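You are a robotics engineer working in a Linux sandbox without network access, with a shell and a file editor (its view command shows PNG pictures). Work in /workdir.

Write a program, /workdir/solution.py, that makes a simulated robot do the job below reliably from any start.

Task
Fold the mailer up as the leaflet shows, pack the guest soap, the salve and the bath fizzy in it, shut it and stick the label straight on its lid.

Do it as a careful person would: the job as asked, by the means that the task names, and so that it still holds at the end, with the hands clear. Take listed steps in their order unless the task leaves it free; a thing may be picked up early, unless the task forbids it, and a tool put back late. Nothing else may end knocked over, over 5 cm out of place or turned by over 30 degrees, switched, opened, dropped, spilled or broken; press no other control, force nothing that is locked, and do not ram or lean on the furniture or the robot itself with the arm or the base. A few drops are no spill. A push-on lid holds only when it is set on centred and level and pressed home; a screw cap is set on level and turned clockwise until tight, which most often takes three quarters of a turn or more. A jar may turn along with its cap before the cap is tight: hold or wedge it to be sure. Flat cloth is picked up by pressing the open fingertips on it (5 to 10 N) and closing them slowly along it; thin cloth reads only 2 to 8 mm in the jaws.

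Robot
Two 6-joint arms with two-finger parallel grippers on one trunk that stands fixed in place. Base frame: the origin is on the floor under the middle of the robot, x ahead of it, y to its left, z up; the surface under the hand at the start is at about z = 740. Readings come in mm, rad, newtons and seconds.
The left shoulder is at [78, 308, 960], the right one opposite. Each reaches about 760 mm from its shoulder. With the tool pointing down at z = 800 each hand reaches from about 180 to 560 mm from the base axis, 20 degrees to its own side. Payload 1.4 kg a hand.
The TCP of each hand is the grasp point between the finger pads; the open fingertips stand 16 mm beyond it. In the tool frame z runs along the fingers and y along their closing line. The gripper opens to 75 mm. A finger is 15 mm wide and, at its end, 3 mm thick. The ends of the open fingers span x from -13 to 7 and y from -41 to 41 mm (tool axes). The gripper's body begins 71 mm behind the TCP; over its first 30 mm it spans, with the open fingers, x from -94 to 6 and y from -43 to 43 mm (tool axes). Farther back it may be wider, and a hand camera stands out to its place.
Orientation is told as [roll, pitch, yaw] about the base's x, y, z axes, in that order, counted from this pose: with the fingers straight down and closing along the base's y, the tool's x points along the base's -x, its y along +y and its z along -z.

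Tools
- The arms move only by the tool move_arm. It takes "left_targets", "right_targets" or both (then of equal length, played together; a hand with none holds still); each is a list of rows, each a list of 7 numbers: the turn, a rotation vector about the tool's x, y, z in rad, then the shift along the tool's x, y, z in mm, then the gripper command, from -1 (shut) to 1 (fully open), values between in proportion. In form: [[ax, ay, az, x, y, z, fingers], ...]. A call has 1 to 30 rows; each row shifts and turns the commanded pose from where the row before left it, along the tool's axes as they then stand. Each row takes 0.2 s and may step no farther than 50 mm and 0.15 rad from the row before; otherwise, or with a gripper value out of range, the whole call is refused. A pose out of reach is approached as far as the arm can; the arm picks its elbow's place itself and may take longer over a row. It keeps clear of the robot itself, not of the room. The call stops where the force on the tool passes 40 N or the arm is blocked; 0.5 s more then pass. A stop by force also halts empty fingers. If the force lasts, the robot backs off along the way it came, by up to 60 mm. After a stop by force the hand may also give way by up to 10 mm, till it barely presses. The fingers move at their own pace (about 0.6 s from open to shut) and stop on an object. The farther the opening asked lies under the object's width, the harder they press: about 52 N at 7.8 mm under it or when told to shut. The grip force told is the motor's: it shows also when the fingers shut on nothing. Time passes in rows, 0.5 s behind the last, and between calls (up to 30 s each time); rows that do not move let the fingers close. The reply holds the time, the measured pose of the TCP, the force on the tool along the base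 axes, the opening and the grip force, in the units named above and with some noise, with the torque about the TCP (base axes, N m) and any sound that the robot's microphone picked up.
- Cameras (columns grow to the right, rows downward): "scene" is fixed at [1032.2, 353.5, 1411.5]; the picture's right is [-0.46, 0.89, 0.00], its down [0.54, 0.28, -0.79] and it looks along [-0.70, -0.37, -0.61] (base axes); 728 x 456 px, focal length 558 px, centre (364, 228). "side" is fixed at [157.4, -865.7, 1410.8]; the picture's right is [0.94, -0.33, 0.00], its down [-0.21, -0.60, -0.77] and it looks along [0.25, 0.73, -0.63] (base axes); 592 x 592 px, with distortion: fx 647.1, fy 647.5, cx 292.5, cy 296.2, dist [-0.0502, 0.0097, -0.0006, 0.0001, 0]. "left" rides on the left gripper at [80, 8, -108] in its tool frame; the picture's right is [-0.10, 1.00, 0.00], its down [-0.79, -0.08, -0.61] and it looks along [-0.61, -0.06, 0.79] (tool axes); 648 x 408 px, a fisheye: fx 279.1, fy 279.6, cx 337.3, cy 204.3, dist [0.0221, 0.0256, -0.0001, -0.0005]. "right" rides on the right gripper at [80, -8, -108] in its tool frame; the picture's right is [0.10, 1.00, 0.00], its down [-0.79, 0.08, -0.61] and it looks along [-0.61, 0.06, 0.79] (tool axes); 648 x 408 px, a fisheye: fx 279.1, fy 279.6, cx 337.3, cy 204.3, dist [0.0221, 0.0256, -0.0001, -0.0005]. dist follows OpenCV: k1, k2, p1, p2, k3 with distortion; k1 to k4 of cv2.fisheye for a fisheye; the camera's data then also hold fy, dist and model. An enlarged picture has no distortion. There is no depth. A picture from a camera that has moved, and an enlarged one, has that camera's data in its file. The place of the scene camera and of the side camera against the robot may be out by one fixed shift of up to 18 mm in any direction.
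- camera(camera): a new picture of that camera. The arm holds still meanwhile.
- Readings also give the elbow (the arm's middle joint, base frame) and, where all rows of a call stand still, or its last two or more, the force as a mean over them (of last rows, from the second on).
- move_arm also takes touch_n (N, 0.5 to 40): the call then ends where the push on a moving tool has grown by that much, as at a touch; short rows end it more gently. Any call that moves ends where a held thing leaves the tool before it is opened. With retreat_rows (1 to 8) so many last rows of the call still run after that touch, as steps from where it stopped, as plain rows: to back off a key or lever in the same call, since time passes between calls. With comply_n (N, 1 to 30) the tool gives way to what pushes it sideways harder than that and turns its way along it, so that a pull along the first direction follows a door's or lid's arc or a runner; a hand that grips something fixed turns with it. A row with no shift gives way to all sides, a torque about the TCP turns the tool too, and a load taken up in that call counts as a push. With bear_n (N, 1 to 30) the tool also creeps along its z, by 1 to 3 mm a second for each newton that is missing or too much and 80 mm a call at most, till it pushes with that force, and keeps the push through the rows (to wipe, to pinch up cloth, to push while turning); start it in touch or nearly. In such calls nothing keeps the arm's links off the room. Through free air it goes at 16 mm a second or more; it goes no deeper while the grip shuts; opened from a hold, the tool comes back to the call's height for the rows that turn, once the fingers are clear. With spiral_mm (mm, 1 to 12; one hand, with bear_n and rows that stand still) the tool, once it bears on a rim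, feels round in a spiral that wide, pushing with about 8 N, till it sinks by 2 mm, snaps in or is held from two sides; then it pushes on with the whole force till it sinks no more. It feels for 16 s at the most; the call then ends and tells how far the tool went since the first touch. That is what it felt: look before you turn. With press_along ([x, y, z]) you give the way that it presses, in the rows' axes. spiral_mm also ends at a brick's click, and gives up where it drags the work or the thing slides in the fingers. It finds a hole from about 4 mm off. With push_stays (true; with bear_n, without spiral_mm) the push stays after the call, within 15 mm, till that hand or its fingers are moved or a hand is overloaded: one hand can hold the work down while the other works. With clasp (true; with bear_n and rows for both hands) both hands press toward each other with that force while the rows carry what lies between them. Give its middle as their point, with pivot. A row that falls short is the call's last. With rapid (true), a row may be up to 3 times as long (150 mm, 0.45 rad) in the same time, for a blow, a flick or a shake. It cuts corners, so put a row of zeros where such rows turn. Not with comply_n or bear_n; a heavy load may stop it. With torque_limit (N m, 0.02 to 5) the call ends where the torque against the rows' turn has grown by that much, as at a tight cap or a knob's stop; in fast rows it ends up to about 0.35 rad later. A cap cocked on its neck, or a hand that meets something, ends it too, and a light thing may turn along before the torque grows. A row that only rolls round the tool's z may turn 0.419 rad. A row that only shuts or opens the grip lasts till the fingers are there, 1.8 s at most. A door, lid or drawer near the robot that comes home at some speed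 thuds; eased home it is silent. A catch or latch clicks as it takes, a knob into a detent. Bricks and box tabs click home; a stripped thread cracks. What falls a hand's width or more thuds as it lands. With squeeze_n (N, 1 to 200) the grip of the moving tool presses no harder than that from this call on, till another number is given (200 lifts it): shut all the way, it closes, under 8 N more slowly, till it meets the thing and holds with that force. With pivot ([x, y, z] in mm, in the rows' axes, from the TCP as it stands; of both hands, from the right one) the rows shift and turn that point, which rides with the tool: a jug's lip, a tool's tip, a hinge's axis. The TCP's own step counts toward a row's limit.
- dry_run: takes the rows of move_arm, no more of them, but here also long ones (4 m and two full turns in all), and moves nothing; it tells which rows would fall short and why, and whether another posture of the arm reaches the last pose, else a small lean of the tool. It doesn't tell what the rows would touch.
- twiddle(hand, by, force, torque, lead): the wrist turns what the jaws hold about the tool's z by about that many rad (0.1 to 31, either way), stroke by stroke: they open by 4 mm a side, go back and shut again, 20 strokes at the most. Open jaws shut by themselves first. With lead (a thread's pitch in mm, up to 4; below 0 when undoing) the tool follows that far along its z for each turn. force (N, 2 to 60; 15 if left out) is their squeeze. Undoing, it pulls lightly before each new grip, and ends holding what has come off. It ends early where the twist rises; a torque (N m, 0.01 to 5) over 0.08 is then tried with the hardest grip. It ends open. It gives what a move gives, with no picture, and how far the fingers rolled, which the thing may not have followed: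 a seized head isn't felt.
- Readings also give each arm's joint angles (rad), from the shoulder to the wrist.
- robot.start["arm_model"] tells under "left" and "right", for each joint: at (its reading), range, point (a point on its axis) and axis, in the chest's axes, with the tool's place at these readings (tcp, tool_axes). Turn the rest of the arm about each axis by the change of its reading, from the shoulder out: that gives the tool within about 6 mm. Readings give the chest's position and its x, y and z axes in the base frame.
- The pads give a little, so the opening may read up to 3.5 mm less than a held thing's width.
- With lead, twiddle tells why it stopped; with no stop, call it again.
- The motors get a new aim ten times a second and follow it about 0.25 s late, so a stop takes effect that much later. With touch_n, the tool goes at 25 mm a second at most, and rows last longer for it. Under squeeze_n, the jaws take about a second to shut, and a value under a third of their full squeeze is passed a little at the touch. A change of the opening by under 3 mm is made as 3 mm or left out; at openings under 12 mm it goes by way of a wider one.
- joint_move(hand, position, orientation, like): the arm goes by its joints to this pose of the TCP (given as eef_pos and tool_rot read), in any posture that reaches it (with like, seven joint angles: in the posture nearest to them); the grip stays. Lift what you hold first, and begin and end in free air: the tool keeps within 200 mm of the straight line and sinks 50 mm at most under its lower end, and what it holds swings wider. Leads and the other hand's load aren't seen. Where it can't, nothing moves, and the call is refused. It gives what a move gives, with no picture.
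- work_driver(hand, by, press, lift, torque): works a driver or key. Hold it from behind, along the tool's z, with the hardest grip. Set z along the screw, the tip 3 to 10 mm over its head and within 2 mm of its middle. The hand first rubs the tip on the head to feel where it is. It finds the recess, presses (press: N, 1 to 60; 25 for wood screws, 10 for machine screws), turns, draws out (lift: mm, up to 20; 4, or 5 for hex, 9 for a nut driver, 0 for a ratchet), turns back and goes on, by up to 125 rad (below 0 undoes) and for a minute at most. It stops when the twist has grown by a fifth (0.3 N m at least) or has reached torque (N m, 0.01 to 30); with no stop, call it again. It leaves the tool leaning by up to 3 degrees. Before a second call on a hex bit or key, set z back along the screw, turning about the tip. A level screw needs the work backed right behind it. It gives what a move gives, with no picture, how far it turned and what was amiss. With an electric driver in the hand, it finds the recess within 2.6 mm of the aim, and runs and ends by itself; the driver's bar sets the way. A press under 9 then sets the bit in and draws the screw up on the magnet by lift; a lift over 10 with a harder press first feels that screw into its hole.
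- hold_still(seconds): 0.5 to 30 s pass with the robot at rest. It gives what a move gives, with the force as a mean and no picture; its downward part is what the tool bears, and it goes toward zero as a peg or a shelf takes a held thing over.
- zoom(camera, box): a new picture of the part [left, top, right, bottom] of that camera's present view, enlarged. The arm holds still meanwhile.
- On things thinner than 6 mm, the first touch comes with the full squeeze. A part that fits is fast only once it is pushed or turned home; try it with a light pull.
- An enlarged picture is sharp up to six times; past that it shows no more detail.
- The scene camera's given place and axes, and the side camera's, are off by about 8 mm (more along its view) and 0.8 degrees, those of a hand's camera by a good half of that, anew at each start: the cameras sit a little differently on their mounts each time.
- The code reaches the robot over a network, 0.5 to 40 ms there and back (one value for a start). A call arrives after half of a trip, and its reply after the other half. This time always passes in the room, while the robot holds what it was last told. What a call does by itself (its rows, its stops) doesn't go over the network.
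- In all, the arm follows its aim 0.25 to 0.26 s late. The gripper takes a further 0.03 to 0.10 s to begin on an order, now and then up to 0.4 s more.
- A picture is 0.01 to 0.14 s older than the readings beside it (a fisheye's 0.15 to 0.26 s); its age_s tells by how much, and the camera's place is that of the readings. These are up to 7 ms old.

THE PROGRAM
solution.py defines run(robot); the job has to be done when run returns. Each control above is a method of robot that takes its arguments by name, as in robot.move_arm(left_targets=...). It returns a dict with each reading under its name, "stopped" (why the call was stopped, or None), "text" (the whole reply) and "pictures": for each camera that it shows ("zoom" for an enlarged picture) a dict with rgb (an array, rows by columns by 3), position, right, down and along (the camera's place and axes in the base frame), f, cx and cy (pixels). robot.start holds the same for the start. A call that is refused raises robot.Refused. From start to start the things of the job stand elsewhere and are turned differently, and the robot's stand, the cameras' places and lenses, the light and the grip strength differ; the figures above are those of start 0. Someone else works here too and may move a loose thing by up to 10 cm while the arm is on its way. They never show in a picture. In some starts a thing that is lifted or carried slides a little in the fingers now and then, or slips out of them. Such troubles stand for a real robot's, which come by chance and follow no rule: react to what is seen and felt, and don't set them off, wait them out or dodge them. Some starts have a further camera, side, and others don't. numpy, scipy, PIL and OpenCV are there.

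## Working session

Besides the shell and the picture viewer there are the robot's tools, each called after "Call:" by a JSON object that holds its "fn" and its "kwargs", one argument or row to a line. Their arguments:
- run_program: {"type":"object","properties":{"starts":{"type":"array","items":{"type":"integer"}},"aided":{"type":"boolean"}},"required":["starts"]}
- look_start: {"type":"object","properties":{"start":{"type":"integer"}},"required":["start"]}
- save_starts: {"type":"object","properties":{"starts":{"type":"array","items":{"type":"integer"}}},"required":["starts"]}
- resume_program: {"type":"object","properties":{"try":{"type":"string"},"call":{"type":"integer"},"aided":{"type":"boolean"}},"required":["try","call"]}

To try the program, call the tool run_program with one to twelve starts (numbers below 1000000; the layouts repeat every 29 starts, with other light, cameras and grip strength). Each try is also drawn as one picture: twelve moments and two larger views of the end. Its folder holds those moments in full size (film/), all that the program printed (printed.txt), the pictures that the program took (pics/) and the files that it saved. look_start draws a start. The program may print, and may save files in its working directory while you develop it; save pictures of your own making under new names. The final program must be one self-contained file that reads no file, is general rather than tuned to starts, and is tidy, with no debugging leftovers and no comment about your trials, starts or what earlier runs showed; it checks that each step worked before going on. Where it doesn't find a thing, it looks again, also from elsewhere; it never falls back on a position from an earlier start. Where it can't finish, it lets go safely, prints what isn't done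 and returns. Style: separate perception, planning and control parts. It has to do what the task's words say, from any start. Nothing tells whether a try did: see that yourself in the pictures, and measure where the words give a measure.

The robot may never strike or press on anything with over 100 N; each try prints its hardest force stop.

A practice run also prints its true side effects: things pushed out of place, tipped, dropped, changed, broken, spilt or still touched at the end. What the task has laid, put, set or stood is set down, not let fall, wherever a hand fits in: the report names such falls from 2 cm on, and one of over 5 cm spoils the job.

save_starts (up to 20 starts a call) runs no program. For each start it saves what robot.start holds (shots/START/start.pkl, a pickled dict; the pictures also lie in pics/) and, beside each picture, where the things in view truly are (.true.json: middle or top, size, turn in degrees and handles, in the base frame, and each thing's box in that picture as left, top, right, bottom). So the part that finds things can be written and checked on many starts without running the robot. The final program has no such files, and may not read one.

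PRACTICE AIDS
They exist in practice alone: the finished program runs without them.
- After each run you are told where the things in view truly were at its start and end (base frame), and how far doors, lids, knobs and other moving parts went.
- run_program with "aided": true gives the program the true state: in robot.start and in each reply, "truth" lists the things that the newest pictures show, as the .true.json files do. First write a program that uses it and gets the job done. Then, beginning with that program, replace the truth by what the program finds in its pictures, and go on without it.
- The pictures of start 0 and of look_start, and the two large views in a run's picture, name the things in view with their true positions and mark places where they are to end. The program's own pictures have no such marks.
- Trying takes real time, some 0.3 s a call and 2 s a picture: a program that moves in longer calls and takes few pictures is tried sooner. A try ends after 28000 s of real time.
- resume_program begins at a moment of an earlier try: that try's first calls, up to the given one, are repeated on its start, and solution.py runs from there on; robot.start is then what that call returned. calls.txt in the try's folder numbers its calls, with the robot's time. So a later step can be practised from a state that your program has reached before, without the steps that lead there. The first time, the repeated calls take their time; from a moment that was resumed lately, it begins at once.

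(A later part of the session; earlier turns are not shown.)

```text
truly, at the start (base frame, mm): mailer middle [387.0, -167.0, 741.0], turned -59.0 degrees; guest soap middle [347.0, 208.0, 757.0], turned 61.0 degrees; mailer inside top [390.0, -165.0, 743.0], turned -59.0 degrees; salve middle [388.0, 142.0, 756.0], turned 53.0 degrees; bath fizzy middle [463.0, 173.0, 756.0], turned -122.0 degrees; label middle [478.0, -509.0, 815.0], turned -128.0 degrees; mailer left inner wall middle [287.0, -3.0, 741.0], turned to 0.0 degrees (shut 90.0, open 0.0); gift order tray middle [393.0, 178.0, 747.0], turned 58.0 degrees; mailer front wall middle [314.0, -211.0, 741.0], turned to 0.0 degrees (shut 90.0, open 0.0); mailer left wall top middle [303.0, -30.0, 741.0], turned to 0.0 degrees (shut 90.0, open 0.0); mailer left back ear middle [396.0, -21.0, 741.0], turned to 0.0 degrees (shut 90.0, open 0.0); mailer left outer wall middle [320.0, -58.0, 741.0], turned to -0.0 degrees (shut 90.0, open 0.0); mailer right front ear middle [377.0, -313.0, 741.0], turned to -0.0 degrees (shut 90.0, open 0.0); mailer left lid wing middle [476.0, 14.0, 741.0], turned to 0.0 degrees (shut 90.0, open 0.0); mailer right outer wall middle [453.0, -276.0, 741.0], turned to -0.0 degrees (shut 90.0, open 0.0); mailer left front ear middle [252.0, -108.0, 741.0], turned to -0.0 degrees (shut 90.0, open 0.0)
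truly, at the end (base frame, mm): mailer middle [390.0, -75.0, 741.0], turned -84.0 degrees; label middle [390.0, -99.0, 799.0], turned -82.0 degrees; mailer right wall top middle [400.0, -169.0, 800.0], turned to 81.4 degrees (shut 90.0, open 0.0); body lotion bottle middle [317.0, 514.0, 842.0], turned 1.0 degrees; mailer right outer wall middle [400.0, -173.0, 771.0], turned to 89.6 degrees (shut 90.0, open 0.0); mailer right lid wing middle [399.0, -161.0, 776.0], turned to 90.7 degrees (shut 90.0, open 0.0); mailer right inner wall middle [399.0, -166.0, 772.0], turned to 97.8 degrees (shut 90.0, open 0.0); body lotion bottle middle [199.0, 516.0, 842.0], turned 0.0 degrees; body wash bottle middle [199.0, 517.0, 1155.0], turned 3.0 degrees; gift order tray middle [393.0, 178.0, 747.0], turned 58.0 degrees; body lotion bottle middle [434.0, 511.0, 842.0], turned -2.0 degrees; body lotion bottle middle [260.0, 556.0, 842.0], turned 7.0 degrees; body wash bottle middle [435.0, 522.0, 1155.0], turned 0.0 degrees; body lotion bottle middle [377.0, 556.0, 842.0], turned 4.0 degrees; mailer lid middle [391.0, -75.0, 797.0], turned to 91.1 degrees (shut 90.0, open 0.0); mailer front wall middle [334.0, -80.0, 770.0], turned to 89.2 degrees (shut 90.0, open 0.0)
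truly, parts that move: mailer left inner wall turns from 90 (shut) to 0 (open) degrees: 0 at the start, -0.7 to 110.7 on the way, 97.5 at the end; mailer front wall turns from 90 (shut) to 0 (open) degrees: 0 at the start, 0 to 96.6 on the way, 89.2 at the end; mailer left wall top turns from 90 (shut) to 0 (open) degrees: 0 at the start, -1.2 to 99.2 on the way, 81.7 at the end; mailer left back ear turns from 90 (shut) to 0 (open) degrees: 0 at the start, 0 to 132.1 on the way, 89.5 at the end; mailer left outer wall turns from 90 (shut) to 0 (open) degrees: -0 at the start, -3.5 to 90.4 on the way, 89.6 at the end; mailer right front ear turns from 90 (shut) to 0 (open) degrees: -0 at the start, -0 to 154.8 on the way, 89.5 at the end; mailer left lid wing turns from 90 (shut) to 0 (open) degrees: 0 at the start, 0 to 164.7 on the way, 89 at the end; mailer right outer wall turns from 90 (shut) to 0 (open) degrees: -0 at the start, -6 to 90.4 on the way, 89.6 at the end

start 90: the program ran to its end; ended at 907 s after 586 calls; force stops 0; side effects: none; picture: runs/106_start90/film.png
truly, at the start (base frame, mm): mailer middle [417.0, -44.0, 741.0], turned -102.0 degrees; guest soap middle [525.0, 282.0, 757.0], turned 115.0 degrees; mailer inside top [420.0, -45.0, 743.0], turned -102.0 degrees; salve middle [602.0, 278.0, 756.0], turned 107.0 degrees; bath fizzy middle [620.0, 357.0, 756.0], turned -68.0 degrees; label middle [502.0, -438.0, 815.0], turned -72.0 degrees; body lotion bottle middle [249.0, 666.0, 842.0], turned 0.0 degrees; body lotion bottle middle [132.0, 661.0, 842.0], turned 1.0 degrees; body lotion bottle middle [367.0, 664.0, 842.0], turned 1.0 degrees; body lotion bottle middle [310.0, 706.0, 842.0], turned 7.0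 degrees; body wash bottle middle [368.0, 668.0, 1155.0], turned -3.0 degrees; body wash bottle middle [309.0, 713.0, 1155.0], turned -1.0 degrees; body lotion bottle middle [74.0, 706.0, 842.0], turned 5.0 degrees; body lotion bottle middle [427.0, 706.0, 842.0], turned 4.0 degrees; body lotion bottle middle [484.0, 661.0, 842.0], turned -2.0 degrees; body wash bottle middle [426.0, 713.0, 1155.0], turned 7.0 degrees
truly, at the end (base frame, mm): mailer middle [382.0, -4.0, 741.0], turned -91.0 degrees; label middle [382.0, -23.0, 799.0], turned -91.0 degrees; mailer right wall top middle [381.0, -99.0, 800.0], turned to 81.7 degrees (shut 90.0, open 0.0); mailer right front ear middle [349.0, -98.0, 770.0], turned to 89.5 degrees (shut 90.0, open 0.0); mailer left wall top middle [384.0, 91.0, 800.0], turned to 80.6 degrees (shut 90.0, open 0.0); mailer right outer wall middle [381.0, -102.0, 771.0], turned to 89.6 degrees (shut 90.0, open 0.0); mailer right inner wall middle [381.0, -95.0, 772.0], turned to 97.5 degrees (shut 90.0, open 0.0); mailer right lid wing middle [381.0, -90.0, 776.0], turned to 91.0 degrees (shut 90.0, open 0.0); mailer left front ear middle [352.0, 92.0, 770.0], turned to 89.5 degrees (shut 90.0, open 0.0); mailer left outer wall middle [384.0, 95.0, 771.0], turned to 89.6 degrees (shut 90.0, open 0.0); mailer left inner wall middle [384.0, 88.0, 772.0], turned to 98.6 degrees (shut 90.0, open 0.0); mailer left lid wing middle [384.0, 83.0, 776.0], turned to 90.3 degrees (shut 90.0, open 0.0); label feeder middle [538.0, -426.0, 777.0], turned -72.0 degrees; mailer lid middle [383.0, -4.0, 797.0], turned to 91.1 degrees (shut 90.0, open 0.0); mailer front wall middle [325.0, -3.0, 770.0], turned to 89.2 degrees (shut 90.0, open 0.0); gift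 order tray middle [576.0, 303.0, 747.0], turned 112.0 degrees
truly, parts that move: mailer right inner wall turns from 90 (shut) to 0 (open) degrees: 0 at the start, -1 to 110.1 on the way, 97.5 at the end; mailer right wall top turns from 90 (shut) to 0 (open) degrees: 0 at the start, -1.6 to 98.8 on the way, 81.7 at the end; mailer right front ear turns from 90 (shut) to 0 (open) degrees: -0 at the start, -0 to 154 on the way, 89.5 at the end; mailer right outer wall turns from 90 (shut) to 0 (open) degrees: -0 at the start, -4.8 to 90.4 on the way, 89.6 at the end; mailer right back ear turns from 90 (shut) to 0 (open) degrees: 0 at the start, 0 to 134.1 on the way, 89.5 at the end; mailer left front ear turns from 90 (shut) to 0 (open) degrees: -0 at the start, -0 to 144.8 on the way, 89.5 at the end; mailer left inner wall turns from 90 (shut) to 0 (open) degrees: 0 at the start, -0.8 to 100 on the way, 98.6 at the end; mailer left wall top turns from 90 (shut) to 0 (open) degrees: 0 at the start, -1.3 to 99.2 on the way, 80.6 at the end

start 91: the program ran to its end; ended at 879 s after 579 calls; force stops 0; side effects: none; picture: runs/106_start91/film.png
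truly, at the start (base frame, mm): mailer middle [323.0, -90.0, 741.0], turned -118.0 degrees; guest soap middle [416.0, 209.0, 757.0], turned 154.0 degrees; mailer inside top [326.0, -92.0, 743.0], turned -118.0 degrees; salve middle [478.0, 255.0, 756.0], turned 146.0 degrees; bath fizzy middle [443.0, 328.0, 756.0], turned -29.0 degrees; label middle [447.0, -443.0, 815.0], turned -106.0 degrees; body lotion bottle middle [199.0, 566.0, 842.0], turned 0.0 degrees; body lotion bottle middle [317.0, 564.0, 842.0], turned 1.0 degrees; body lotion bottle middle [260.0, 606.0, 842.0], turned 7.0 degrees; body wash bottle middle [199.0, 567.0, 1155.0], turned 3.0 degrees; body wash bottle middle [318.0, 568.0, 1155.0], turned -3.0 degrees; body lotion bottle middle [377.0, 606.0, 842.0], turned 4.0 degrees; body lotion bottle middle [82.0, 561.0, 842.0], turned 1.0 degrees; body lotion bottle middle [434.0, 561.0, 842.0], turned -2.0 degrees; mailer right outer wall middle [262.0, -202.0, 741.0], turned to -0.0 degrees (shut 90.0, open 0.0); mailer back wall middle [398.0, -130.0, 741.0], turned to -0.0 degrees (shut 90.0, open 0.0)
truly, at the end (base frame, mm): mailer middle [387.0, 15.0, 741.0], turned -92.0 degrees; label middle [386.0, -9.0, 799.0], turned -92.0 degrees; mailer left wall top middle [390.0, 110.0, 800.0], turned to 80.4 degrees (shut 90.0, open 0.0); gift order tray middle [442.0, 257.0, 747.0], turned 151.0 degrees; mailer left front ear middle [358.0, 111.0, 770.0], turned to 89.5 degrees (shut 90.0, open 0.0); mailer left outer wall middle [390.0, 113.0, 771.0], turned to 89.6 degrees (shut 90.0, open 0.0); mailer left inner wall middle [390.0, 106.0, 772.0], turned to 98.8 degrees (shut 90.0, open 0.0); mailer left lid wing middle [390.0, 102.0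, 776.0], turned to 89.4 degrees (shut 90.0, open 0.0); body lotion bottle middle [317.0, 564.0, 842.0], turned 1.0 degrees; mailer right wall top middle [384.0, -80.0, 800.0], turned to 80.5 degrees (shut 90.0, open 0.0); label feeder middle [483.0, -454.0, 777.0], turned -106.0 degrees; body wash bottle middle [318.0, 568.0, 1155.0], turned -3.0 degrees; body lotion bottle middle [199.0, 566.0, 842.0], turned 0.0 degrees; mailer right outer wall middle [384.0, -84.0, 771.0], turned to 89.6 degrees (shut 90.0, open 0.0); body wash bottle middle [199.0, 567.0, 1155.0], turned 3.0 degrees; mailer right inner wall middle [385.0, -77.0, 772.0], turned to 98.7 degrees (shut 90.0, open 0.0)
truly, parts that move: mailer right outer wall turns from 90 (shut) to 0 (open) degrees: -0 at the start, -5.9 to 90.4 on the way, 89.6 at the end; mailer back wall turns from 90 (shut) to 0 (open) degrees: -0 at the start, -0 to 91.3 on the way, 91.3 at the end; mailer right inner wall turns from 90 (shut) to 0 (open) degrees: 0 at the start, -1.4 to 102.8 on the way, 98.7 at the end; mailer right wall top turns from 90 (shut) to 0 (open) degrees: 0 at the start, -2 to 95.5 on the way, 80.5 at the end; mailer right back ear turns from 90 (shut) to 0 (open) degrees: 0 at the start, 0 to 135.6 on the way, 89.5 at the end; mailer right lid wing turns from 90 (shut) to 0 (open) degrees: 0 at the start, -12.3 to 168.3 on the way, 90.9 at the end; mailer right front ear turns from 90 (shut) to 0 (open) degrees: -0 at the start, -0 to 155.1 on the way, 89.5 at the end; mailer front wall turns from 90 (shut) to 0 (open) degrees: 0 at the start, 0 to 96.9 on the way, 89.1 at the end

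start 93: the program ran to its end; ended at 1000 s after 668 calls; force stops 0; side effects: none; picture: runs/106_start93/film.png
truly, at the start (base frame, mm): mailer middle [226.0, -90.0, 741.0], turned -100.0 degrees; guest soap middle [347.0, 340.0, 757.0], turned 126.0 degrees; mailer inside top [230.0, -91.0, 743.0], turned -100.0 degrees; salve middle [423.0, 350.0, 756.0], turned 118.0 degrees; bath fizzy middle [427.0, 431.0, 756.0], turned -57.0 degrees; label middle [388.0, -433.0, 815.0], turned -60.0 degrees; mailer back wall middle [311.0, -105.0, 741.0], turned to -0.0 degrees (shut 90.0, open 0.0); mailer left back ear middle [330.0, 13.0, 741.0], turned to 0.0 degrees (shut 90.0, open 0.0); mailer left outer wall middle [248.0, 35.0, 741.0], turned to -0.0 degrees (shut 90.0, open 0.0); mailer left wall top middle [254.0, 67.0, 741.0], turned to 0.0 degrees (shut 90.0, open 0.0); mailer front wall middle [142.0, -76.0, 741.0], turned to 0.0 degrees (shut 90.0, open 0.0); mailer lid middle [393.0, -119.0, 741.0], turned to -0.0 degrees (shut 90.0, open 0.0); mailer left front ear middle [164.0, 42.0, 741.0], turned to -0.0 degrees (shut 90.0, open 0.0); mailer left lid wing middle [413.0, -13.0, 741.0], turned to 0.0 degrees (shut 90.0, open 0.0); mailer left inner wall middle [259.0, 99.0, 741.0], turned to 0.0 degrees (shut 90.0, open 0.0); mailer right back ear middle [289.0, -223.0, 741.0], turned to 0.0 degrees (shut 90.0, open 0.0)
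truly, at the end (base frame, mm): mailer middle [403.0, 3.0, 741.0], turned -81.0 degrees; label middle [402.0, -19.0, 799.0], turned -81.0 degrees; label feeder middle [421.0, -414.0, 777.0], turned -60.0 degrees; gift order tray middle [393.0, 370.0, 747.0], turned 123.0 degrees; mailer left wall top middle [387.0, 96.0, 800.0], turned to 80.9 degrees (shut 90.0, open 0.0); mailer right wall top middle [418.0, -91.0, 800.0], turned to 80.5 degrees (shut 90.0, open 0.0); mailer left front ear middle [356.0, 91.0, 769.0], turned to 89.5 degrees (shut 90.0, open 0.0); mailer left outer wall middle [387.0, 100.0, 771.0], turned to 89.6 degrees (shut 90.0, open 0.0); mailer right front ear middle [387.0, -97.0, 769.0], turned to 89.5 degrees (shut 90.0, open 0.0); mailer left inner wall middle [388.0, 93.0, 772.0], turned to 98.3 degrees (shut 90.0, open 0.0); mailer left lid wing middle [389.0, 89.0, 776.0], turned to 89.2 degrees (shut 90.0, open 0.0); mailer right outer wall middle [419.0, -95.0, 771.0], turned to 89.6 degrees (shut 90.0, open 0.0); mailer right inner wall middle [418.0, -88.0, 772.0], turned to 98.7 degrees (shut 90.0, open 0.0); mailer right lid wing middle [418.0, -83.0, 776.0], turned to 90.8 degrees (shut 90.0, open 0.0); mailer front wall middle [347.0, -7.0, 770.0], turned to 89.5 degrees (shut 90.0, open 0.0); mailer tuck flap middle [350.0, -6.0, 769.0], turned to 88.1 degrees (shut 90.0, open 0.0)
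truly, parts that move: mailer back wall turns from 90 (shut) to 0 (open) degrees: -0 at the start, -0 to 91.3 on the way, 91 at the end; mailer left back ear turns from 90 (shut) to 0 (open) degrees: 0 at the start, 0 to 126.8 on the way, 89.5 at the end; mailer left outer wall turns from 90 (shut) to 0 (open) degrees: -0 at the start, -5.7 to 90.4 on the way, 89.6 at the end; mailer left wall top turns from 90 (shut) to 0 (open) degrees: 0 at the start, -1.7 to 99.1 on the way, 80.9 at the end; mailer front wall turns from 90 (shut) to 0 (open) degrees: 0 at the start, 0 to 96.1 on the way, 89.5 at the end; mailer lid turns from 90 (shut) to 0 (open) degrees: -0 at the start, -3.8 to 91.5 on the way, 91.4 at the end; mailer left front ear turns from 90 (shut) to 0 (open) degrees: -0 at the start, -0 to 142.2 on the way, 89.5 at the end; mailer left lid wing turns from 90 (shut) to 0 (open) degrees: 0 at the start, 0 to 167.6 on the way, 89.2 at the end

start 95: the program ran to its end; ended at 961 s after 639 calls; force stops 0; side effects: none; picture: runs/106_start95/film.png
truly, at the start (base frame, mm): mailer middle [267.0, -109.0, 741.0], turned -61.0 degrees; guest soap middle [313.0, 368.0, 757.0], turned 83.0 degrees; mailer inside top [270.0, -107.0, 743.0], turned -61.0 degrees; salve middle [376.0, 323.0, 756.0], turned 75.0 degrees; bath fizzy middle [434.0, 380.0, 756.0], turned -100.0 degrees; label middle [429.0, -409.0, 815.0], turned -63.0 degrees; mailer left lid wing middle [364.0, 67.0, 741.0], turned to 0.0 degrees (shut 90.0, open 0.0); mailer left back ear middle [283.0, 36.0, 741.0], turned to 0.0 degrees (shut 90.0, open 0.0); gift order tray middle [367.0, 358.0, 747.0], turned 80.0 degrees; mailer tuck flap middle [486.0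, 11.0, 741.0], turned to -0.0 degrees (shut 90.0, open 0.0); mailer lid middle [416.0, -28.0, 741.0], turned to -0.0 degrees (shut 90.0, open 0.0); mailer left inner wall middle [175.0, 59.0, 741.0], turned to 0.0 degrees (shut 90.0, open 0.0); label feeder middle [463.0, -392.0, 777.0], turned -63.0 degrees; mailer left wall top middle [190.0, 31.0, 741.0], turned to 0.0 degrees (shut 90.0, open 0.0); mailer left outer wall middle [206.0, 2.0, 741.0], turned to -0.0 degrees (shut 90.0, open 0.0); mailer back wall middle [342.0, -68.0, 741.0], turned to -0.0 degrees (shut 90.0, open 0.0)
truly, at the end (base frame, mm): mailer middle [387.0, -2.0, 741.0], turned -85.0 degrees; label middle [390.0, -23.0, 799.0], turned -86.0 degrees; gift order tray middle [368.0, 359.0, 747.0], turned 80.0 degrees; label feeder middle [463.0, -392.0, 777.0], turned -63.0 degrees; mailer right wall top middle [395.0, -97.0, 800.0], turned to 81.4 degrees (shut 90.0, open 0.0); mailer left wall top middle [380.0, 93.0, 800.0], turned to 81.2 degrees (shut 90.0, open 0.0); mailer right front ear middle [363.0, -99.0, 770.0], turned to 89.5 degrees (shut 90.0, open 0.0); mailer left front ear middle [348.0, 90.0, 770.0], turned to 89.5 degrees (shut 90.0, open 0.0); mailer right outer wall middle [395.0, -100.0, 771.0], turned to 89.6 degrees (shut 90.0, open 0.0); mailer left outer wall middle [380.0, 96.0, 771.0], turned to 89.6 degrees (shut 90.0, open 0.0); mailer right inner wall middle [395.0, -93.0, 772.0], turned to 97.8 degrees (shut 90.0, open 0.0); mailer right lid wing middle [394.0, -88.0, 776.0], turned to 91.2 degrees (shut 90.0, open 0.0); mailer left inner wall middle [380.0, 89.0, 772.0], turned to 98.0 degrees (shut 90.0, open 0.0); mailer left lid wing middle [381.0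, 85.0, 776.0], turned to 89.0 degrees (shut 90.0, open 0.0); mailer lid middle [388.0, -2.0, 797.0], turned to 90.9 degrees (shut 90.0, open 0.0); mailer front wall middle [331.0, -7.0, 770.0], turned to 89.2 degrees (shut 90.0, open 0.0)
truly, parts that move: mailer left lid wing turns from 90 (shut) to 0 (open) degrees: 0 at the start, 0 to 167.1 on the way, 89 at the end; mailer left back ear turns from 90 (shut) to 0 (open) degrees: 0 at the start, -0.1 to 125.1 on the way, 89.5 at the end; mailer tuck flap turns from 90 (shut) to 0 (open) degrees: -0 at the start, -0.4 to 146.4 on the way, 88.9 at the end; mailer lid turns from 90 (shut) to 0 (open) degrees: -0 at the start, -1.8 to 91.2 on the way, 90.9 at the end; mailer left inner wall turns from 90 (shut) to 0 (open) degrees: 0 at the start, -1.3 to 109.3 on the way, 98 at the end; mailer left wall top turns from 90 (shut) to 0 (open) degrees: 0 at the start, -1.9 to 99.4 on the way, 81.2 at the end; mailer left outer wall turns from 90 (shut) to 0 (open) degrees: -0 at the start, -5.9 to 90.4 on the way, 89.6 at the end; mailer back wall turns from 90 (shut) to 0 (open) degrees: -0 at the start, -0 to 91.3 on the way, 91.2 at the end

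start 100: the program ran to its end; ended at 889 s after 594 calls; force stops 0; side effects: none; picture: runs/106_start100/film.png
truly, at the start (base frame, mm): mailer middle [273.0, -21.0, 741.0], turned -124.0 degrees; guest soap middle [457.0, 297.0, 757.0], turned 126.0 degrees; mailer inside top [276.0, -23.0, 743.0], turned -124.0 degrees; salve middle [534.0, 308.0, 756.0], turned 118.0 degrees; bath fizzy middle [537.0, 389.0, 756.0], turned -57.0 degrees; label middle [356.0, -434.0, 815.0], turned -94.0 degrees; mailer back wall middle [344.0, -68.0, 741.0], turned to -0.0 degrees (shut 90.0, open 0.0); body lotion bottle middle [267.0, 664.0, 842.0], turned 1.0 degrees; mailer right back ear middle [275.0, -167.0, 741.0], turned to 0.0 degrees (shut 90.0, open 0.0); mailer lid middle [413.0, -115.0, 741.0], turned to -0.0 degrees (shut 90.0, open 0.0); body lotion bottle middle [149.0, 666.0, 842.0], turned 0.0 degrees; mailer right lid wing middle [353.0, -206.0, 741.0], turned to 0.0 degrees (shut 90.0, open 0.0); mailer right outer wall middle [201.0, -126.0, 741.0], turned to -0.0 degrees (shut 90.0, open 0.0); mailer right wall top middle [183.0, -153.0, 741.0], turned to 0.0 degrees (shut 90.0, open 0.0); body lotion bottle middle [210.0, 706.0, 842.0], turned 7.0 degrees; body wash bottle middle [268.0, 668.0, 1155.0], turned -3.0 degrees
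truly, at the end (base frame, mm): mailer middle [389.0, -6.0, 741.0], turned -87.0 degrees; label middle [387.0, -28.0, 799.0], turned -87.0 degrees; label feeder middle [394.0, -437.0, 777.0], turned -94.0 degrees; mailer right wall top middle [393.0, -101.0, 800.0], turned to 80.9 degrees (shut 90.0, open 0.0); mailer right front ear middle [361.0, -102.0, 770.0], turned to 89.5 degrees (shut 90.0, open 0.0); mailer left wall top middle [384.0, 89.0, 800.0], turned to 80.4 degrees (shut 90.0, open 0.0); mailer right outer wall middle [393.0, -104.0, 771.0], turned to 89.6 degrees (shut 90.0, open 0.0); mailer right inner wall middle [393.0, -97.0, 772.0], turned to 98.3 degrees (shut 90.0, open 0.0); mailer right lid wing middle [393.0, -92.0, 776.0], turned to 90.9 degrees (shut 90.0, open 0.0); mailer left front ear middle [352.0, 88.0, 770.0], turned to 89.5 degrees (shut 90.0, open 0.0); gift order tray middle [503.0, 328.0, 747.0], turned 123.0 degrees; mailer left outer wall middle [384.0, 92.0, 771.0], turned to 89.6 degrees (shut 90.0, open 0.0); mailer left inner wall middle [385.0, 85.0, 772.0], turned to 98.8 degrees (shut 90.0, open 0.0); mailer left lid wing middle [385.0, 81.0, 776.0], turned to 90.2 degrees (shut 90.0, open 0.0); mailer lid middle [389.0, -6.0, 797.0], turned to 91.1 degrees (shut 90.0, open 0.0); mailer front wall middle [332.0, -8.0, 770.0], turned to 89.1 degrees (shut 90.0, open 0.0)
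truly, parts that move: mailer back wall turns from 90 (shut) to 0 (open) degrees: -0 at the start, -0 to 91.3 on the way, 91.3 at the end; mailer right back ear turns from 90 (shut) to 0 (open) degrees: 0 at the start, 0 to 132.2 on the way, 89.5 at the end; mailer lid turns from 90 (shut) to 0 (open) degrees: -0 at the start, -1.3 to 91.1 on the way, 91.1 at the end; mailer right lid wing turns from 90 (shut) to 0 (open) degrees: 0 at the start, -12.3 to 167.2 on the way, 90.9 at the end; mailer right outer wall turns from 90 (shut) to 0 (open) degrees: -0 at the start, -7.2 to 90.4 on the way, 89.6 at the end; mailer right wall top turns from 90 (shut) to 0 (open) degrees: 0 at the start, -2.1 to 99 on the way, 80.9 at the end; mailer right inner wall turns from 90 (shut) to 0 (open) degrees: 0 at the start, -1.5 to 108.6 on the way, 98.3 at the end; mailer left front ear turns from 90 (shut) to 0 (open) degrees: -0 at the start, -0 to 148.7 on the way, 89.5 at the end
```

```bash
cd /workdir; ./lg.sh 106 75 pack | cut -c1-230 | tail -32; echo; grep -h -B3 -A2 "!!" runs/106_start65/log.txt | grep -A3 -B3 -i "force\|stop" | cut -c1-220 | head -20
```

```text
===== pack call 361
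    fit guest soap 3.0,1.0,1.0,0.0
    floor -1.2
    fit guest soap 1.5,-0.5,-0.5,0.0
#381 set_down L(1,14,17) F(-2,-1,5) g47.8 | back=89 
#383 set_down L(-1,7,94) F(0,0,-2) g57.9 
    fit salve 4.0,-1.0,0.0,0.0
    floor 0.2
    fit salve -0.5,-1.0,0.0,0.0
#403 set_down L(-56,6,16) F(0,0,3) g46.8 
#405 set_down L(-57,6,97) F(0,0,-3) g57.9 
    fit bath fizzy 2.0,0.5,0.0,0.0
   !![414] stopped in row 2 (left hand): the force on the tool passed its limit at 49 N (the readings are from after the stop); 
FAILED pack an arm was held up (stopped in row 2 (left hand): the force on the tool passed its limit at 49 N (the readings are from after the stop); 
#414 at L(-329,-155,6) F(1,-4,25) g69.5 R(256,-56,222) F(1,0,0) g0.0 

#281   observe check_walls right 382,-47,-91 moved 1,-0,-0 back=84(85)   0.6s
#282 t437 roll_side R(81,-18,35) F(2,-5,4) g30.6 | rt=94 ri=46 | off -3,1,0 z1 tilt0
#283 t439 roll_side R(84,-19,24) F(-2,1,3) g30.0 | ri=59 | off -2,-0,0 z1 tilt0
   !![284] stopped in row 1 (right hand): the held thing left the tool; the commanded pose is now the measured one
#284 t440 roll_side R(86,-19,24) F(0,0,0) g21.0 | rfe=89 ri=70 rt=92 lbe=90 | off -3,-0,0 z1 tilt0
   !![286] stopped in row 2 (right hand): the held thing left the tool; the commanded pose is now the measured one
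#286 t442 roll_side R(92,-21,24) F(-1,0,0) g15.3 | ri=108 rt=70 | off -3,-0,0 z1 tilt0
#288 t444 roll_side R(94,-21,24) F(-4,3,-0) g9.0 |  | off -1,-0,0 z1 tilt0
#289 t449 roll_side R(94,-21,24) F(-5,3,-1) g9.0 |  | off -1,-0,0 z1 tilt0
--
#326 t501 roll_side L(-83,-19,27) F(0,-1,3) g29.4 | li=50 | off 2,0,-0 z1 tilt0
#327 t502 roll_side L(-88,-20,28) F(-2,-2,1) g21.9 | li=77 lo=89 lt=84 | off 2,0,-0 z1 tilt0
#328 t503 roll_side L(-91,-19,28) F(5,3,0) g15.6 | li=92 lt=78 | off 1,0,-0 z1 tilt0
   !![329] stopped in row 1 (left hand): the held thing left the tool; the commanded pose is now the measured one
#329 t505 roll_side L(-94,-21,28) F(1,2,1) g9.6 | li=110 lt=69 | off -0,-1,1 z1 tilt0
#331 t507 roll_side L(-95,-21,27) F(-3,-4,8) g8.7 |  | off -0,-1,1 z1 tilt0
--
#334 t510 seat_side L(-95,-22,25) F(-1,-2,24) g8.7 | lo=90 | off -0,-1,-0 z1 tilt0
#335 t511 seat_side L(-98,-25,21) F(-1,-2,27) g8.7 | li=108 | off -0,-1,-0 z1 tilt0
#336 t512 seat_side L(-99,-26,18) F(-1,-4,33) g8.7 | li=105 lt=75 | off -0,-1,-0 z1 tilt0
```

```bash
cd /workdir && cat src/46_goods.py src/50_control.py
```

```text
BERTHS = ((0, (33, 33)), (54, (0, 20)), (-53, (16, 28)))   # x in the box, and the pitches that fit there
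FINGER_OUTLINE = np.array([(0, -6, 6, 2.5), (29, -34, 6, 7.5), (57, -61, 6, 19), (70, -94, 6, 24)])
FINGER_EDGES = np.array([(x, y, -up) for a, b in zip(FINGER_OUTLINE, FINGER_OUTLINE[1:])
                         for up, rear, front, thickness in np.linspace(a, b, 5) for x in (rear, front) for y in (0, thickness)])


def finger_edges(tip, opening):
    """Points along the edges of both fingers."""
    return apply(tip, np.vstack([(FINGER_EDGES + (0, opening / 2, 0)) * (1, side, 1) for side in (-1, 1)]))


def distance_from_good(points, name, frame):
    local = apply(inverse(frame), points)
    if name != "guest soap":
        local = np.c_[np.hypot(*local[:, :2].T), np.zeros(len(local)), local[:, 2]]
    return box_distance(local, 0, GOODS[name]).min()


def holding_good(foot, heading, pitch):
    """The fingertip pose for a good that stands at `foot`; the hand leans to its camera's side."""
    return grip(np.add(foot, (0, 0, 15)), heading, pitch * np.array([cosd(heading), sind(heading)])) @ pose((2, 0, 7))


def plan_pick(room, hand, name, goods, pitches, obstacles):
    """The fingertip pose of the best hold on a good, and the nearest pitch within `pitches`."""
    def option(heading, pitch):
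        tip, allowed = goods[name] @ holding_good((0, 0, 0), heading, pitch), np.clip(pitch, *pitches)
        space = min(12, room.margin(hand, tip) / 2, room.margin(hand, pose((0, 0, 70)) @ tip) / 2)
        if space > 0:
            space = min(space, room.space(hand, tip, obstacles, 70),
                        *(distance_from_good(finger_edges(tip, 70), *good) for good in goods.items() if good[0] != name))
        return min(space, 4 * space - 12) - abs(pitch - allowed) / 4 - abs(pitch) / 100, tip, allowed

    return max((option(heading, pitch) for heading in range(0, 360, 180 if name == "guest soap" else 15)
                for pitch in range(-10, 51, 5)), key=lambda choice: choice[0])[1:]


def reachable_pitches(room, hand, box, x, pitches):
    """That part of a berth's range of pitches which leaves the arm most room."""
    choices = np.linspace(*pitches, 7)
    space = np.array([min(20, *(room.margin(hand, box @ step.pose) for step in
                                for_hand(hand, [setting_down(x, pitch).but((0, 0, up)) for up in (0, 80)])))
                      for pitch in choices])
    return choices[space > space.max() - 2][[0, -1]]


def setting_down(x, pitch):
    """The soap goes in the middle and a tin at either side, tipped so that the wrist clears the lid."""
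    if x == 0:
        return Waypoint((0, 0, 0), 0).but(pose=holding_good((0, 4, CARD), -90, pitch))
    foot = np.array([x, 8, CARD + 4])
    return Waypoint((0, 0, 0), 0).but(pose=turn_about(foot, RIGHTWARD, 10) @ holding_good(foot, 0, pitch))


# ======================================================================================
# Control
# ======================================================================================

def read_tip(reply, hand):
    """A hand's fingertip pose as its motors tell it."""
    roll, pitch, yaw = reply[f"{hand}_tool_rot"]
    axes = (rotation((0, 0, yaw)) @ rotation((0, pitch, 0)) @ rotation((roll, 0, 0))
            @ np.diag([-1.0, 1.0, -1.0]))
    return pose(reply[f"{hand}_eef_pos"], axes) @ pose(TIP_FROM_TCP)


class Rig:
    """Moves the hands to true poses and takes pictures whose cameras stand at true poses."""

    ROW_SECONDS, ROWS_PER_CALL = 0.2, 30

    def __init__(self, robot):
        self.robot = robot
        self.readings = {k: v for k, v in robot.start.items() if k != "pictures"}
        self.lenses = {name: View(picture) for name, picture in robot.start["pictures"].items()}
        self.fixed = {name: np.eye(4) for name in self.lenses if name not in HANDS}
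        self.gains = {name: white_balance(view) for name, view in self.lenses.items()}
        self.clicked = False
        self.unsure = set()
        self.command = {hand: self.read(hand) for hand in HANDS}
        self.opening = {hand: FULL_GAP for hand in HANDS}
        self.models = {hand: ArmModel(hand, inverse(self.read(hand)) @ self.lenses[hand].pose)
                       for hand in HANDS}

    def read(self, hand):
        return read_tip(self.readings, hand)

    def tip(self, hand):
        return self.models[hand].true_pose(self.read(hand))

    def aim(self, hand):
        return self.models[hand].true_pose(self.command[hand])

    def gap(self, hand):
        return self.readings[f"{hand}_finger_gap"]

    def force(self, hand):
        return np.array(self.readings[f"{hand}_contact_force"])

    def note(self, reply):
        self.readings.update({k: v for k, v in reply.items() if k != "pictures"})
        self.clicked |= bool(re.search("^heard.*click", reply["text"], re.MULTILINE))
        return reply["stopped"]

    def camera_pose(self, camera):
        if camera in HANDS:
            return self.models[camera].camera_on(self.tip(camera))
        return self.fixed[camera] @ self.lenses[camera].pose

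    def look(self, camera, points=None):
        """A new picture; with points, an enlarged one that just holds them."""
        lens = self.lenses[camera]
        told = self.read(camera) @ self.models[camera].mount if camera in HANDS else lens.pose
        true = self.camera_pose(camera)
        if points is None:
            view = View(self.robot.camera(camera=camera)["pictures"][camera])
        else:
            pixels = lens.pixels(apply(lens.pose @ inverse(true), points))
            low = np.clip(pixels.min(0), 0, lens.size - 24)
            high = np.clip(pixels.max(0), low + 24, lens.size)
            box = [int(v) for v in (*low, *high)]
            view = View(self.robot.zoom(camera=camera, box=box)["pictures"]["zoom"])
        view.pose = true @ inverse(told) @ view.pose
        view.rgb = (view.rgb * self.gains[camera]).astype(np.float32)
        return view

    def wait(self, seconds=0.5):
        self.note(self.robot.hold_still(seconds=seconds))

    def aim_anew(self, hand):
        """Rows are relative, and a stop leaves it unknown to what; so the aim is then given outright."""
        axes = self.command[hand][:3, :3] @ np.diag([-1.0, 1.0, -1.0])
        angles = np.r_[np.arctan2(axes[2, 1], axes[2, 2]), -np.arcsin(axes[2, 0]), np.arctan2(axes[1, 0], axes[0, 0])]
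        with contextlib.suppress(self.robot.Refused):
            if not self.note(self.robot.joint_move(hand=hand, position=apply(self.command[hand], -TIP_FROM_TCP).tolist(),
                                                   orientation=angles.tolist(), like=self.readings[f"{hand}_joint angles"])):
                self.unsure.remove(hand)

    def move(self, paths, speed=150.0, **options):
        """Play a list of (true pose, opening) for one hand or both."""
        aims = subdivide({hand: [(self.aim(hand), self.opening[hand])] + path for hand, path in paths.items()},
                         speed * self.ROW_SECONDS, 0.13)
        aims = {hand: [(within_reach(hand, self.models[hand].read_pose(tip)), opening) for tip, opening in rows]
                for hand, rows in aims.items()}
        for _ in range(10):
            aims = subdivide({hand: [(self.command[hand], self.opening[hand])] + rows for hand, rows in aims.items()},
                             46, 0.145)
            done = self.play({hand: rows[:self.ROWS_PER_CALL] for hand, rows in aims.items()}, **options)
            aims = {hand: rows[done:] for hand, rows in aims.items()}
            if not any(aims.values()):
                return
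        raise Blocked("an arm can't get to its pose")

    def play(self, aims, **options):
        """One call of move_arm through these (read pose, opening) rows; returns how many it got through."""
        targets = {}
        for hand in sorted(self.unsure):
            self.aim_anew(hand)
        for hand, rows in aims.items():
            tcps = [tip @ pose(-TIP_FROM_TCP) for tip, _ in [(self.command[hand], None)] + rows]
            steps = [inverse(a) @ b for a, b in zip(tcps, tcps[1:])]
            targets[f"{hand}_targets"] = [
                [*rotation_vector(step[:3, :3]).tolist(), *step[:3, 3].tolist(),
                 float(np.clip(2 * opening / FULL_GAP - 1, -1, 1))]
                for step, (_, opening) in zip(steps, rows)]
        stopped = self.note(self.robot.move_arm(**targets, **options))
        cut_short = [int(row) for row in re.findall(r"\brow (\d+)", self.readings["text"])]
        done = max(cut_short, default=len(rows))
        for hand, rows in aims.items():
            self.command[hand], self.opening[hand] = rows[done - 1]
        for hand in HANDS:
            short = f"{hand} hand out of reach" in self.readings["text"]
            if short and separation(self.command[hand], self.read(hand))[0] > 20:
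                stopped = stopped or "out of reach"
            if short or stopped and (hand in aims or f"{hand} hand" in stopped):
                self.unsure.add(hand)
                self.command[hand] = self.read(hand)
        if stopped and "left the tool" not in stopped:
            raise Blocked(f"an arm was held up ({stopped})")
        return done


def subdivide(paths, *longest):
    """Rows that lead along paths of (pose, opening) in step, none longer than these mm and rad."""
    rows = {hand: [] for hand in paths}
    for index in range(1, max(map(len, paths.values()))):
        legs = {hand: (path + index * path[-1:])[index - 1:index + 1] for hand, path in paths.items()}
        spans = np.array([separation(start[0], end[0]) for start, end in legs.values()])
        count = max(1, int(np.ceil((spans / longest).max())))
        for hand, ((start, was), (end, opening)) in legs.items():
            rows[hand] += [(blend(start, end, share), was + share * (opening - was))
                           for share in np.arange(1, count + 1) / count]
    return rows
```

```bash
cd /workdir && P=runs/106_start75/pics; ls $P | tail -6; python tmp/mm.py 2 600 runs/106_start75/p01_fail.png $(ls $P/*_left.png | tail -2); grep -h -B4 -A3 "passed its limit" runs/106_start65/log.txt | cut -c1-200; sed -n 405,416p runs/106_start75/calls.txt
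```

```text
461_right.json
461_right.png
462_left.json
462_left.png
463_zoom.json
463_zoom.png
#333 t509 seat_side L(-95,-21,26) F(-4,-5,12) g8.7 | lt=72 | off -0,-1,1 z1 tilt0
#334 t510 seat_side L(-95,-22,25) F(-1,-2,24) g8.7 | lo=90 | off -0,-1,-0 z1 tilt0
#335 t511 seat_side L(-98,-25,21) F(-1,-2,27) g8.7 | li=108 | off -0,-1,-0 z1 tilt0
#336 t512 seat_side L(-99,-26,18) F(-1,-4,33) g8.7 | li=105 lt=75 | off -0,-1,-0 z1 tilt0
   !![337] heard: click, click | stopped in row 3 (left hand): the force on the tool passed its limit at 40 N (the readings are from after the stop); the commanded pose is now the measured one
#339 t516 let_go L(-96,-21,100) F(1,2,-2) g44.7 | lt=82 li=97 | off -0,0,-0 z1 tilt0
#340 t518 let_go R(93,-24,100) F(-1,0,-4) g29.4 |  | off -0,0,-0 z0 tilt0
===== pack call 342
405 643.3 s move_arm
406 648.8 s move_arm
407 649.8 s hold_still
408 649.9 s camera
409 651.5 s move_arm
410 652.4 s move_arm
411 653.4 s move_arm
412 654.3 s move_arm
413 655.3 s move_arm
414 656.1 s move_arm
415 656.2 s zoom
416 656.2 s camera
```

View /workdir/tmp/m.png

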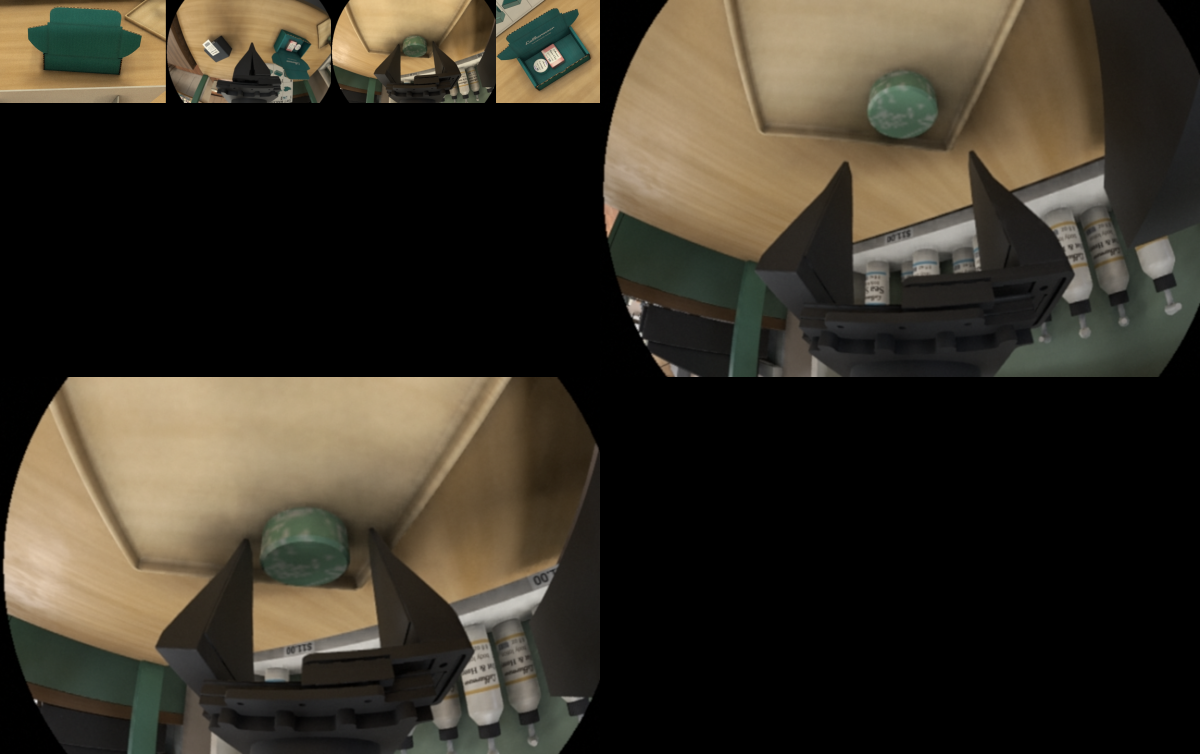

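```bash
cd /workdir && cat > tmp/p3.py <<'E'
from vw import *
import json
for s in range(0,20,2):
    T={}
    for f in glob.glob(f'shots/{s}/pics/*.true.json'):
        d=json.load(open(f)); d=d if isinstance(d,list) else d.get('things',d)
        for t in d: T[t['name']]=t
    t=T.get('gift order tray')
    if not t: continue
    F=on_table(*t['centre'][:2],t['yaw']); r=true_room(s)
    print(s,t['size'],[apply(inverse(F),np.array(T[n]['centre']))[:2].round() for n in GOODS if n in T],place_of(inverse(F)@r.blocks['tray'][0]).round(1))
print(GOODS)
E
./py tmp/p3.py; python tmp/r2.py 106 2>&1 | tail -12
```

```text
4 [170.0, 220.0, 14.0] [array([-1., 55.]), array([-32., -16.]), array([ 34., -63.])] [ 0.1 -1.7  0.2]
8 [170.0, 220.0, 14.0] [array([ 0., 55.]), array([-33., -15.]), array([ 33., -62.])] [ 0.3 -1.2 -0.3]
12 [170.0, 220.0, 14.0] [array([ 0., 55.]), array([-33., -16.]), array([ 33., -62.])] [ 0.3 -1.1 -0.1]
{'guest soap': (35, 24, 24), 'salve': (24, 24, 22), 'bath fizzy': (24, 24, 22)}
106_start89 ['bath fizzy [40. 81.] #471hold_side-#479move_box']
106_start95 ['salve [-7.  3.] #383pick-#395search']
```

```bash
cd /workdir && cat > tmp/e.py <<'E'
from rep import *
rep('src/60_job.py','''        rig.move({"left": [(pose((0, 0, up)) @ tip, 70) for up in (35, 4)]}, 60)
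        for depth in range(0, 29, 4):
            before = rig.tip("left")[2, 3]
            rig.move({"left": [(pose((0, 0, -depth)) @ tip, 70)] * 2})
            if depth and before - rig.tip("left")[2, 3] < 1.8:
                break
''','''        with contextlib.suppress(Blocked):
            rig.move({"left": [(pose((0, 0, up)) @ tip, 70) for up in (35, 4)]}, 60)
            for depth in range(0, 29, 4):
                before = rig.tip("left")[2, 3]
                rig.move({"left": [(pose((0, 0, -depth)) @ tip, 70)] * 2})
                if depth and before - rig.tip("left")[2, 3] < 1.8 or rig.force("left")[2] > 22:
                    break
''')
rep('src/46_goods.py','''            space = min(space, room.space(hand, tip, obstacles, 70),
''','''            space = min(space, room.space(hand, tip, obstacles, 70), room.from_rim(apply(tip, [(0, 40, 0), (0, -40, 0)])),
''')
rep('src/42_room.py','''    def within_bounds(''','''    def from_rim(self, points):
        """How near points come to the tray's rim, as seen from above."""
        frame, _, half = self.blocks["tray"]
        return np.abs(box_distance(apply(inverse(frame), points)[:, :2], 0, half[:2])).min()

    def within_bounds(''')
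E
PYTHONPATH=. python tmp/e.py
for d in runs/0{8,9}?_start* runs/1??_start*; do [ -f $d/log.txt ] && awk -v d=$d '/===== pack/{p=1} /===== fold_flaps/{p=0} p&&/left the tool|find_goods|heard|FAILED/{print d": "substr($0,1,150)}' $d/log.txt; done | head -30; grep -h "floor" runs/10[06]_start*/log.txt | awk '{print $2}' | sort -n | tr '\n' ' '
```

```text
runs/083_start0: FAILED pack an arm was held up (stopped in row 2 (left hand): the force on the tool passed its limit at 53 N (the readings are from after the stop); t
runs/085_start1:     find_goods {'bath fizzy': '532,420,0', 'salve': '468,341,0'} 0.8s
runs/085_start1:     find_goods {'bath fizzy': '530,419,0', 'salve': '466,340,0'} 0.3s
runs/087_start15:     find_goods {'bath fizzy': '495,159,0', 'guest soap': '468,278,2', 'salve': '429,211,0'} 0.5s
runs/087_start15:     find_goods {'bath fizzy': '498,159,0', 'guest soap': '474,278,1', 'salve': '435,210,0'} 0.2s
runs/089_start19:    !![341] stopped in row 8 (left hand): the held thing left the tool; the commanded pose is now the measured one
runs/089_start19:     find_goods {'bath fizzy': '565,323,0', 'salve': '548,242,0'} 0.4s
runs/089_start19:     find_goods {'bath fizzy': '564,322,0', 'salve': '547,240,0'} 0.2s
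runs/089_start19:    !![360] heard: thud | stopped in row 9 (left hand): the held thing left the tool; the commanded pose is now the measured one
runs/089_start19:     find_goods {'bath fizzy': '567,314,0', 'guest soap': '662,125,0', 'salve': '685,345,0'} 0.5s
runs/089_start19:     find_goods {'bath fizzy': '560,319,0'} 0.1s
runs/089_start19:     find_goods {'bath fizzy': '566,318,0', 'salve': '449,77,0'} 0.1s
runs/089_start19:    !![390] heard: thud | stopped in row 6 (left hand): the held thing left the tool; the commanded pose is now the measured one
runs/089_start19:     find_goods {'bath fizzy': '567,314,0', 'guest soap': '658,126,3', 'salve': '688,340,0'} 0.5s
runs/089_start19:     find_goods {'bath fizzy': '560,320,0', 'salve': '616,546,0'} 0.1s
runs/089_start19: FAILED pack an arm was held up (stopped in row 12 (left hand): the arm was blocked (forearm on something outside); the commanded pose is now the measu
runs/091_start19:    !![341] stopped in row 8 (left hand): the held thing left the tool; the commanded pose is now the measured one
runs/091_start19:     find_goods {'bath fizzy': '562,315,0', 'guest soap': '473,224,115', 'salve': '544,234,0'} 0.4s
runs/091_start19:     find_goods {'bath fizzy': '564,321,0', 'guest soap': '468,239,117', 'salve': '546,240,0'} 0.2s
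runs/091_start19:     find_goods {'bath fizzy': '566,315,0', 'guest soap': '472,229,117', 'salve': '546,234,0'} 0.4s
runs/091_start19:     find_goods {'bath fizzy': '565,322,0', 'guest soap': '468,240,117', 'salve': '545,242,0'} 0.2s
runs/091_start40:     find_goods {'bath fizzy': '431,272,0', 'salve': '495,238,0'} 0.2s
runs/091_start40:     find_goods {'bath fizzy': '430,270,0', 'salve': '491,234,0'} 0.1s
runs/091_start44:     find_goods {'bath fizzy': '494,158,0', 'guest soap': '468,276,1', 'salve': '430,208,0'} 0.5s
runs/091_start44:     find_goods {'bath fizzy': '498,158,0', 'guest soap': '473,277,2', 'salve': '436,208,0'} 0.2s
runs/093_start29:    !![352] stopped in row 8 (left hand): the held thing left the tool; the commanded pose is now the measured one
runs/093_start29:     find_goods {'bath fizzy': '539,131,0', 'guest soap': '501,248,4', 'salve': '470,174,0'} 0.5s
runs/093_start29:     find_goods {'bath fizzy': '538,131,0', 'guest soap': '500,246,6', 'salve': '470,176,0'} 0.2s
runs/093_start31:    !![398] stopped in row 8 (left hand): the held thing left the tool; the commanded pose is now the measured one
runs/093_start31:     find_goods {'bath fizzy': '464,178,0', 'salve': '391,145,0'} 0.2s
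-1.2 -0.7 0.2 0.4 0.9 0.9 0.9 0.9 0.9 1.0 1.1 1.3 1.3 1.4 1.5 1.5 1.5 1.5 1.5 1.6 1.6 1.6 1.6 1.7 1.7 1.7 1.8 1.9 1.9 2.0 2.1 2.1 2.1 2.1 2.1 2.1 2.2 2.2 2.4 2.4 2.6 2.7 2.7 2.7 2.8 2.8 2.8 2.9 3.1 3.3 3.3 3.3 3.3 3.4 3.4 3.5 3.5 3.6 3.7 4.0 4.0 4.4 4.4 4.8 5.0 5.2 
```

```bash
cd /workdir; for s in 29 31; do ./lg.sh 093 $s pack fold_flaps | cut -c1-170 | grep -B3 -A3 "left the tool"; done
```

```text
    fit guest soap 3.0,-0.5,-1.0,0.0
    floor 2.8
    fit guest soap 2.0,0.0,0.5,0.0
   !![352] stopped in row 8 (left hand): the held thing left the tool; 
    find_goods {'bath fizzy': '539,131,0', 'guest soap': '501,248,4', 'salve': '470,174,0'}
    find_goods {'bath fizzy': '538,131,0', 'guest soap': '500,246,6', 'salve': '470,176,0'}
    fit guest soap 2.5,2.5,-1.0,0.0
    fit salve 4.0,0.0,0.0,0.0
    floor 2.2
    fit salve -0.5,0.0,0.0,0.0
   !![398] stopped in row 8 (left hand): the held thing left the tool; 
    find_goods {'bath fizzy': '464,178,0', 'salve': '391,145,0'}
    find_goods {'bath fizzy': '464,180,0', 'salve': '390,148,0'}
    fit salve 1.0,-4.0,0.0,0.0
    floor -0.7
    fit salve 0.5,0.0,0.0,0.0
   !![420] stopped in row 8 (left hand): the held thing left the tool; 
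    find_goods {'bath fizzy': '464,179,0', 'salve': '408,130,0'}
    find_goods {'bath fizzy': '463,180,0', 'salve': '406,132,0'}
    fit salve 1.0,-4.5,0.0,0.0
```

```bash
cd /workdir && sed -i 's/rig.force("left")\[2\] > 22/rig.force("left")[2] > 28/' src/60_job.py && ls runs/106_start88/film | tail -4; python - <<'E'
import cv2,numpy as np,glob
ims=[]
for s in (65,76,77,87,88,89,90,91,93,95,100):
    f=sorted(glob.glob(f'/workdir/runs/106_start{s}/pics/*_right.png'))[-1]
    im=cv2.imread(f); ims.append(im[0:408,120:540])
ims.append(ims[0]*0)
cv2.imwrite('/workdir/tmp/m.png',np.vstack([np.hstack(ims[i:i+4]) for i in (0,4,8)]))
E
```

```text
08_547s.png
09_676s.png
10_796s.png
11_899s.png
```

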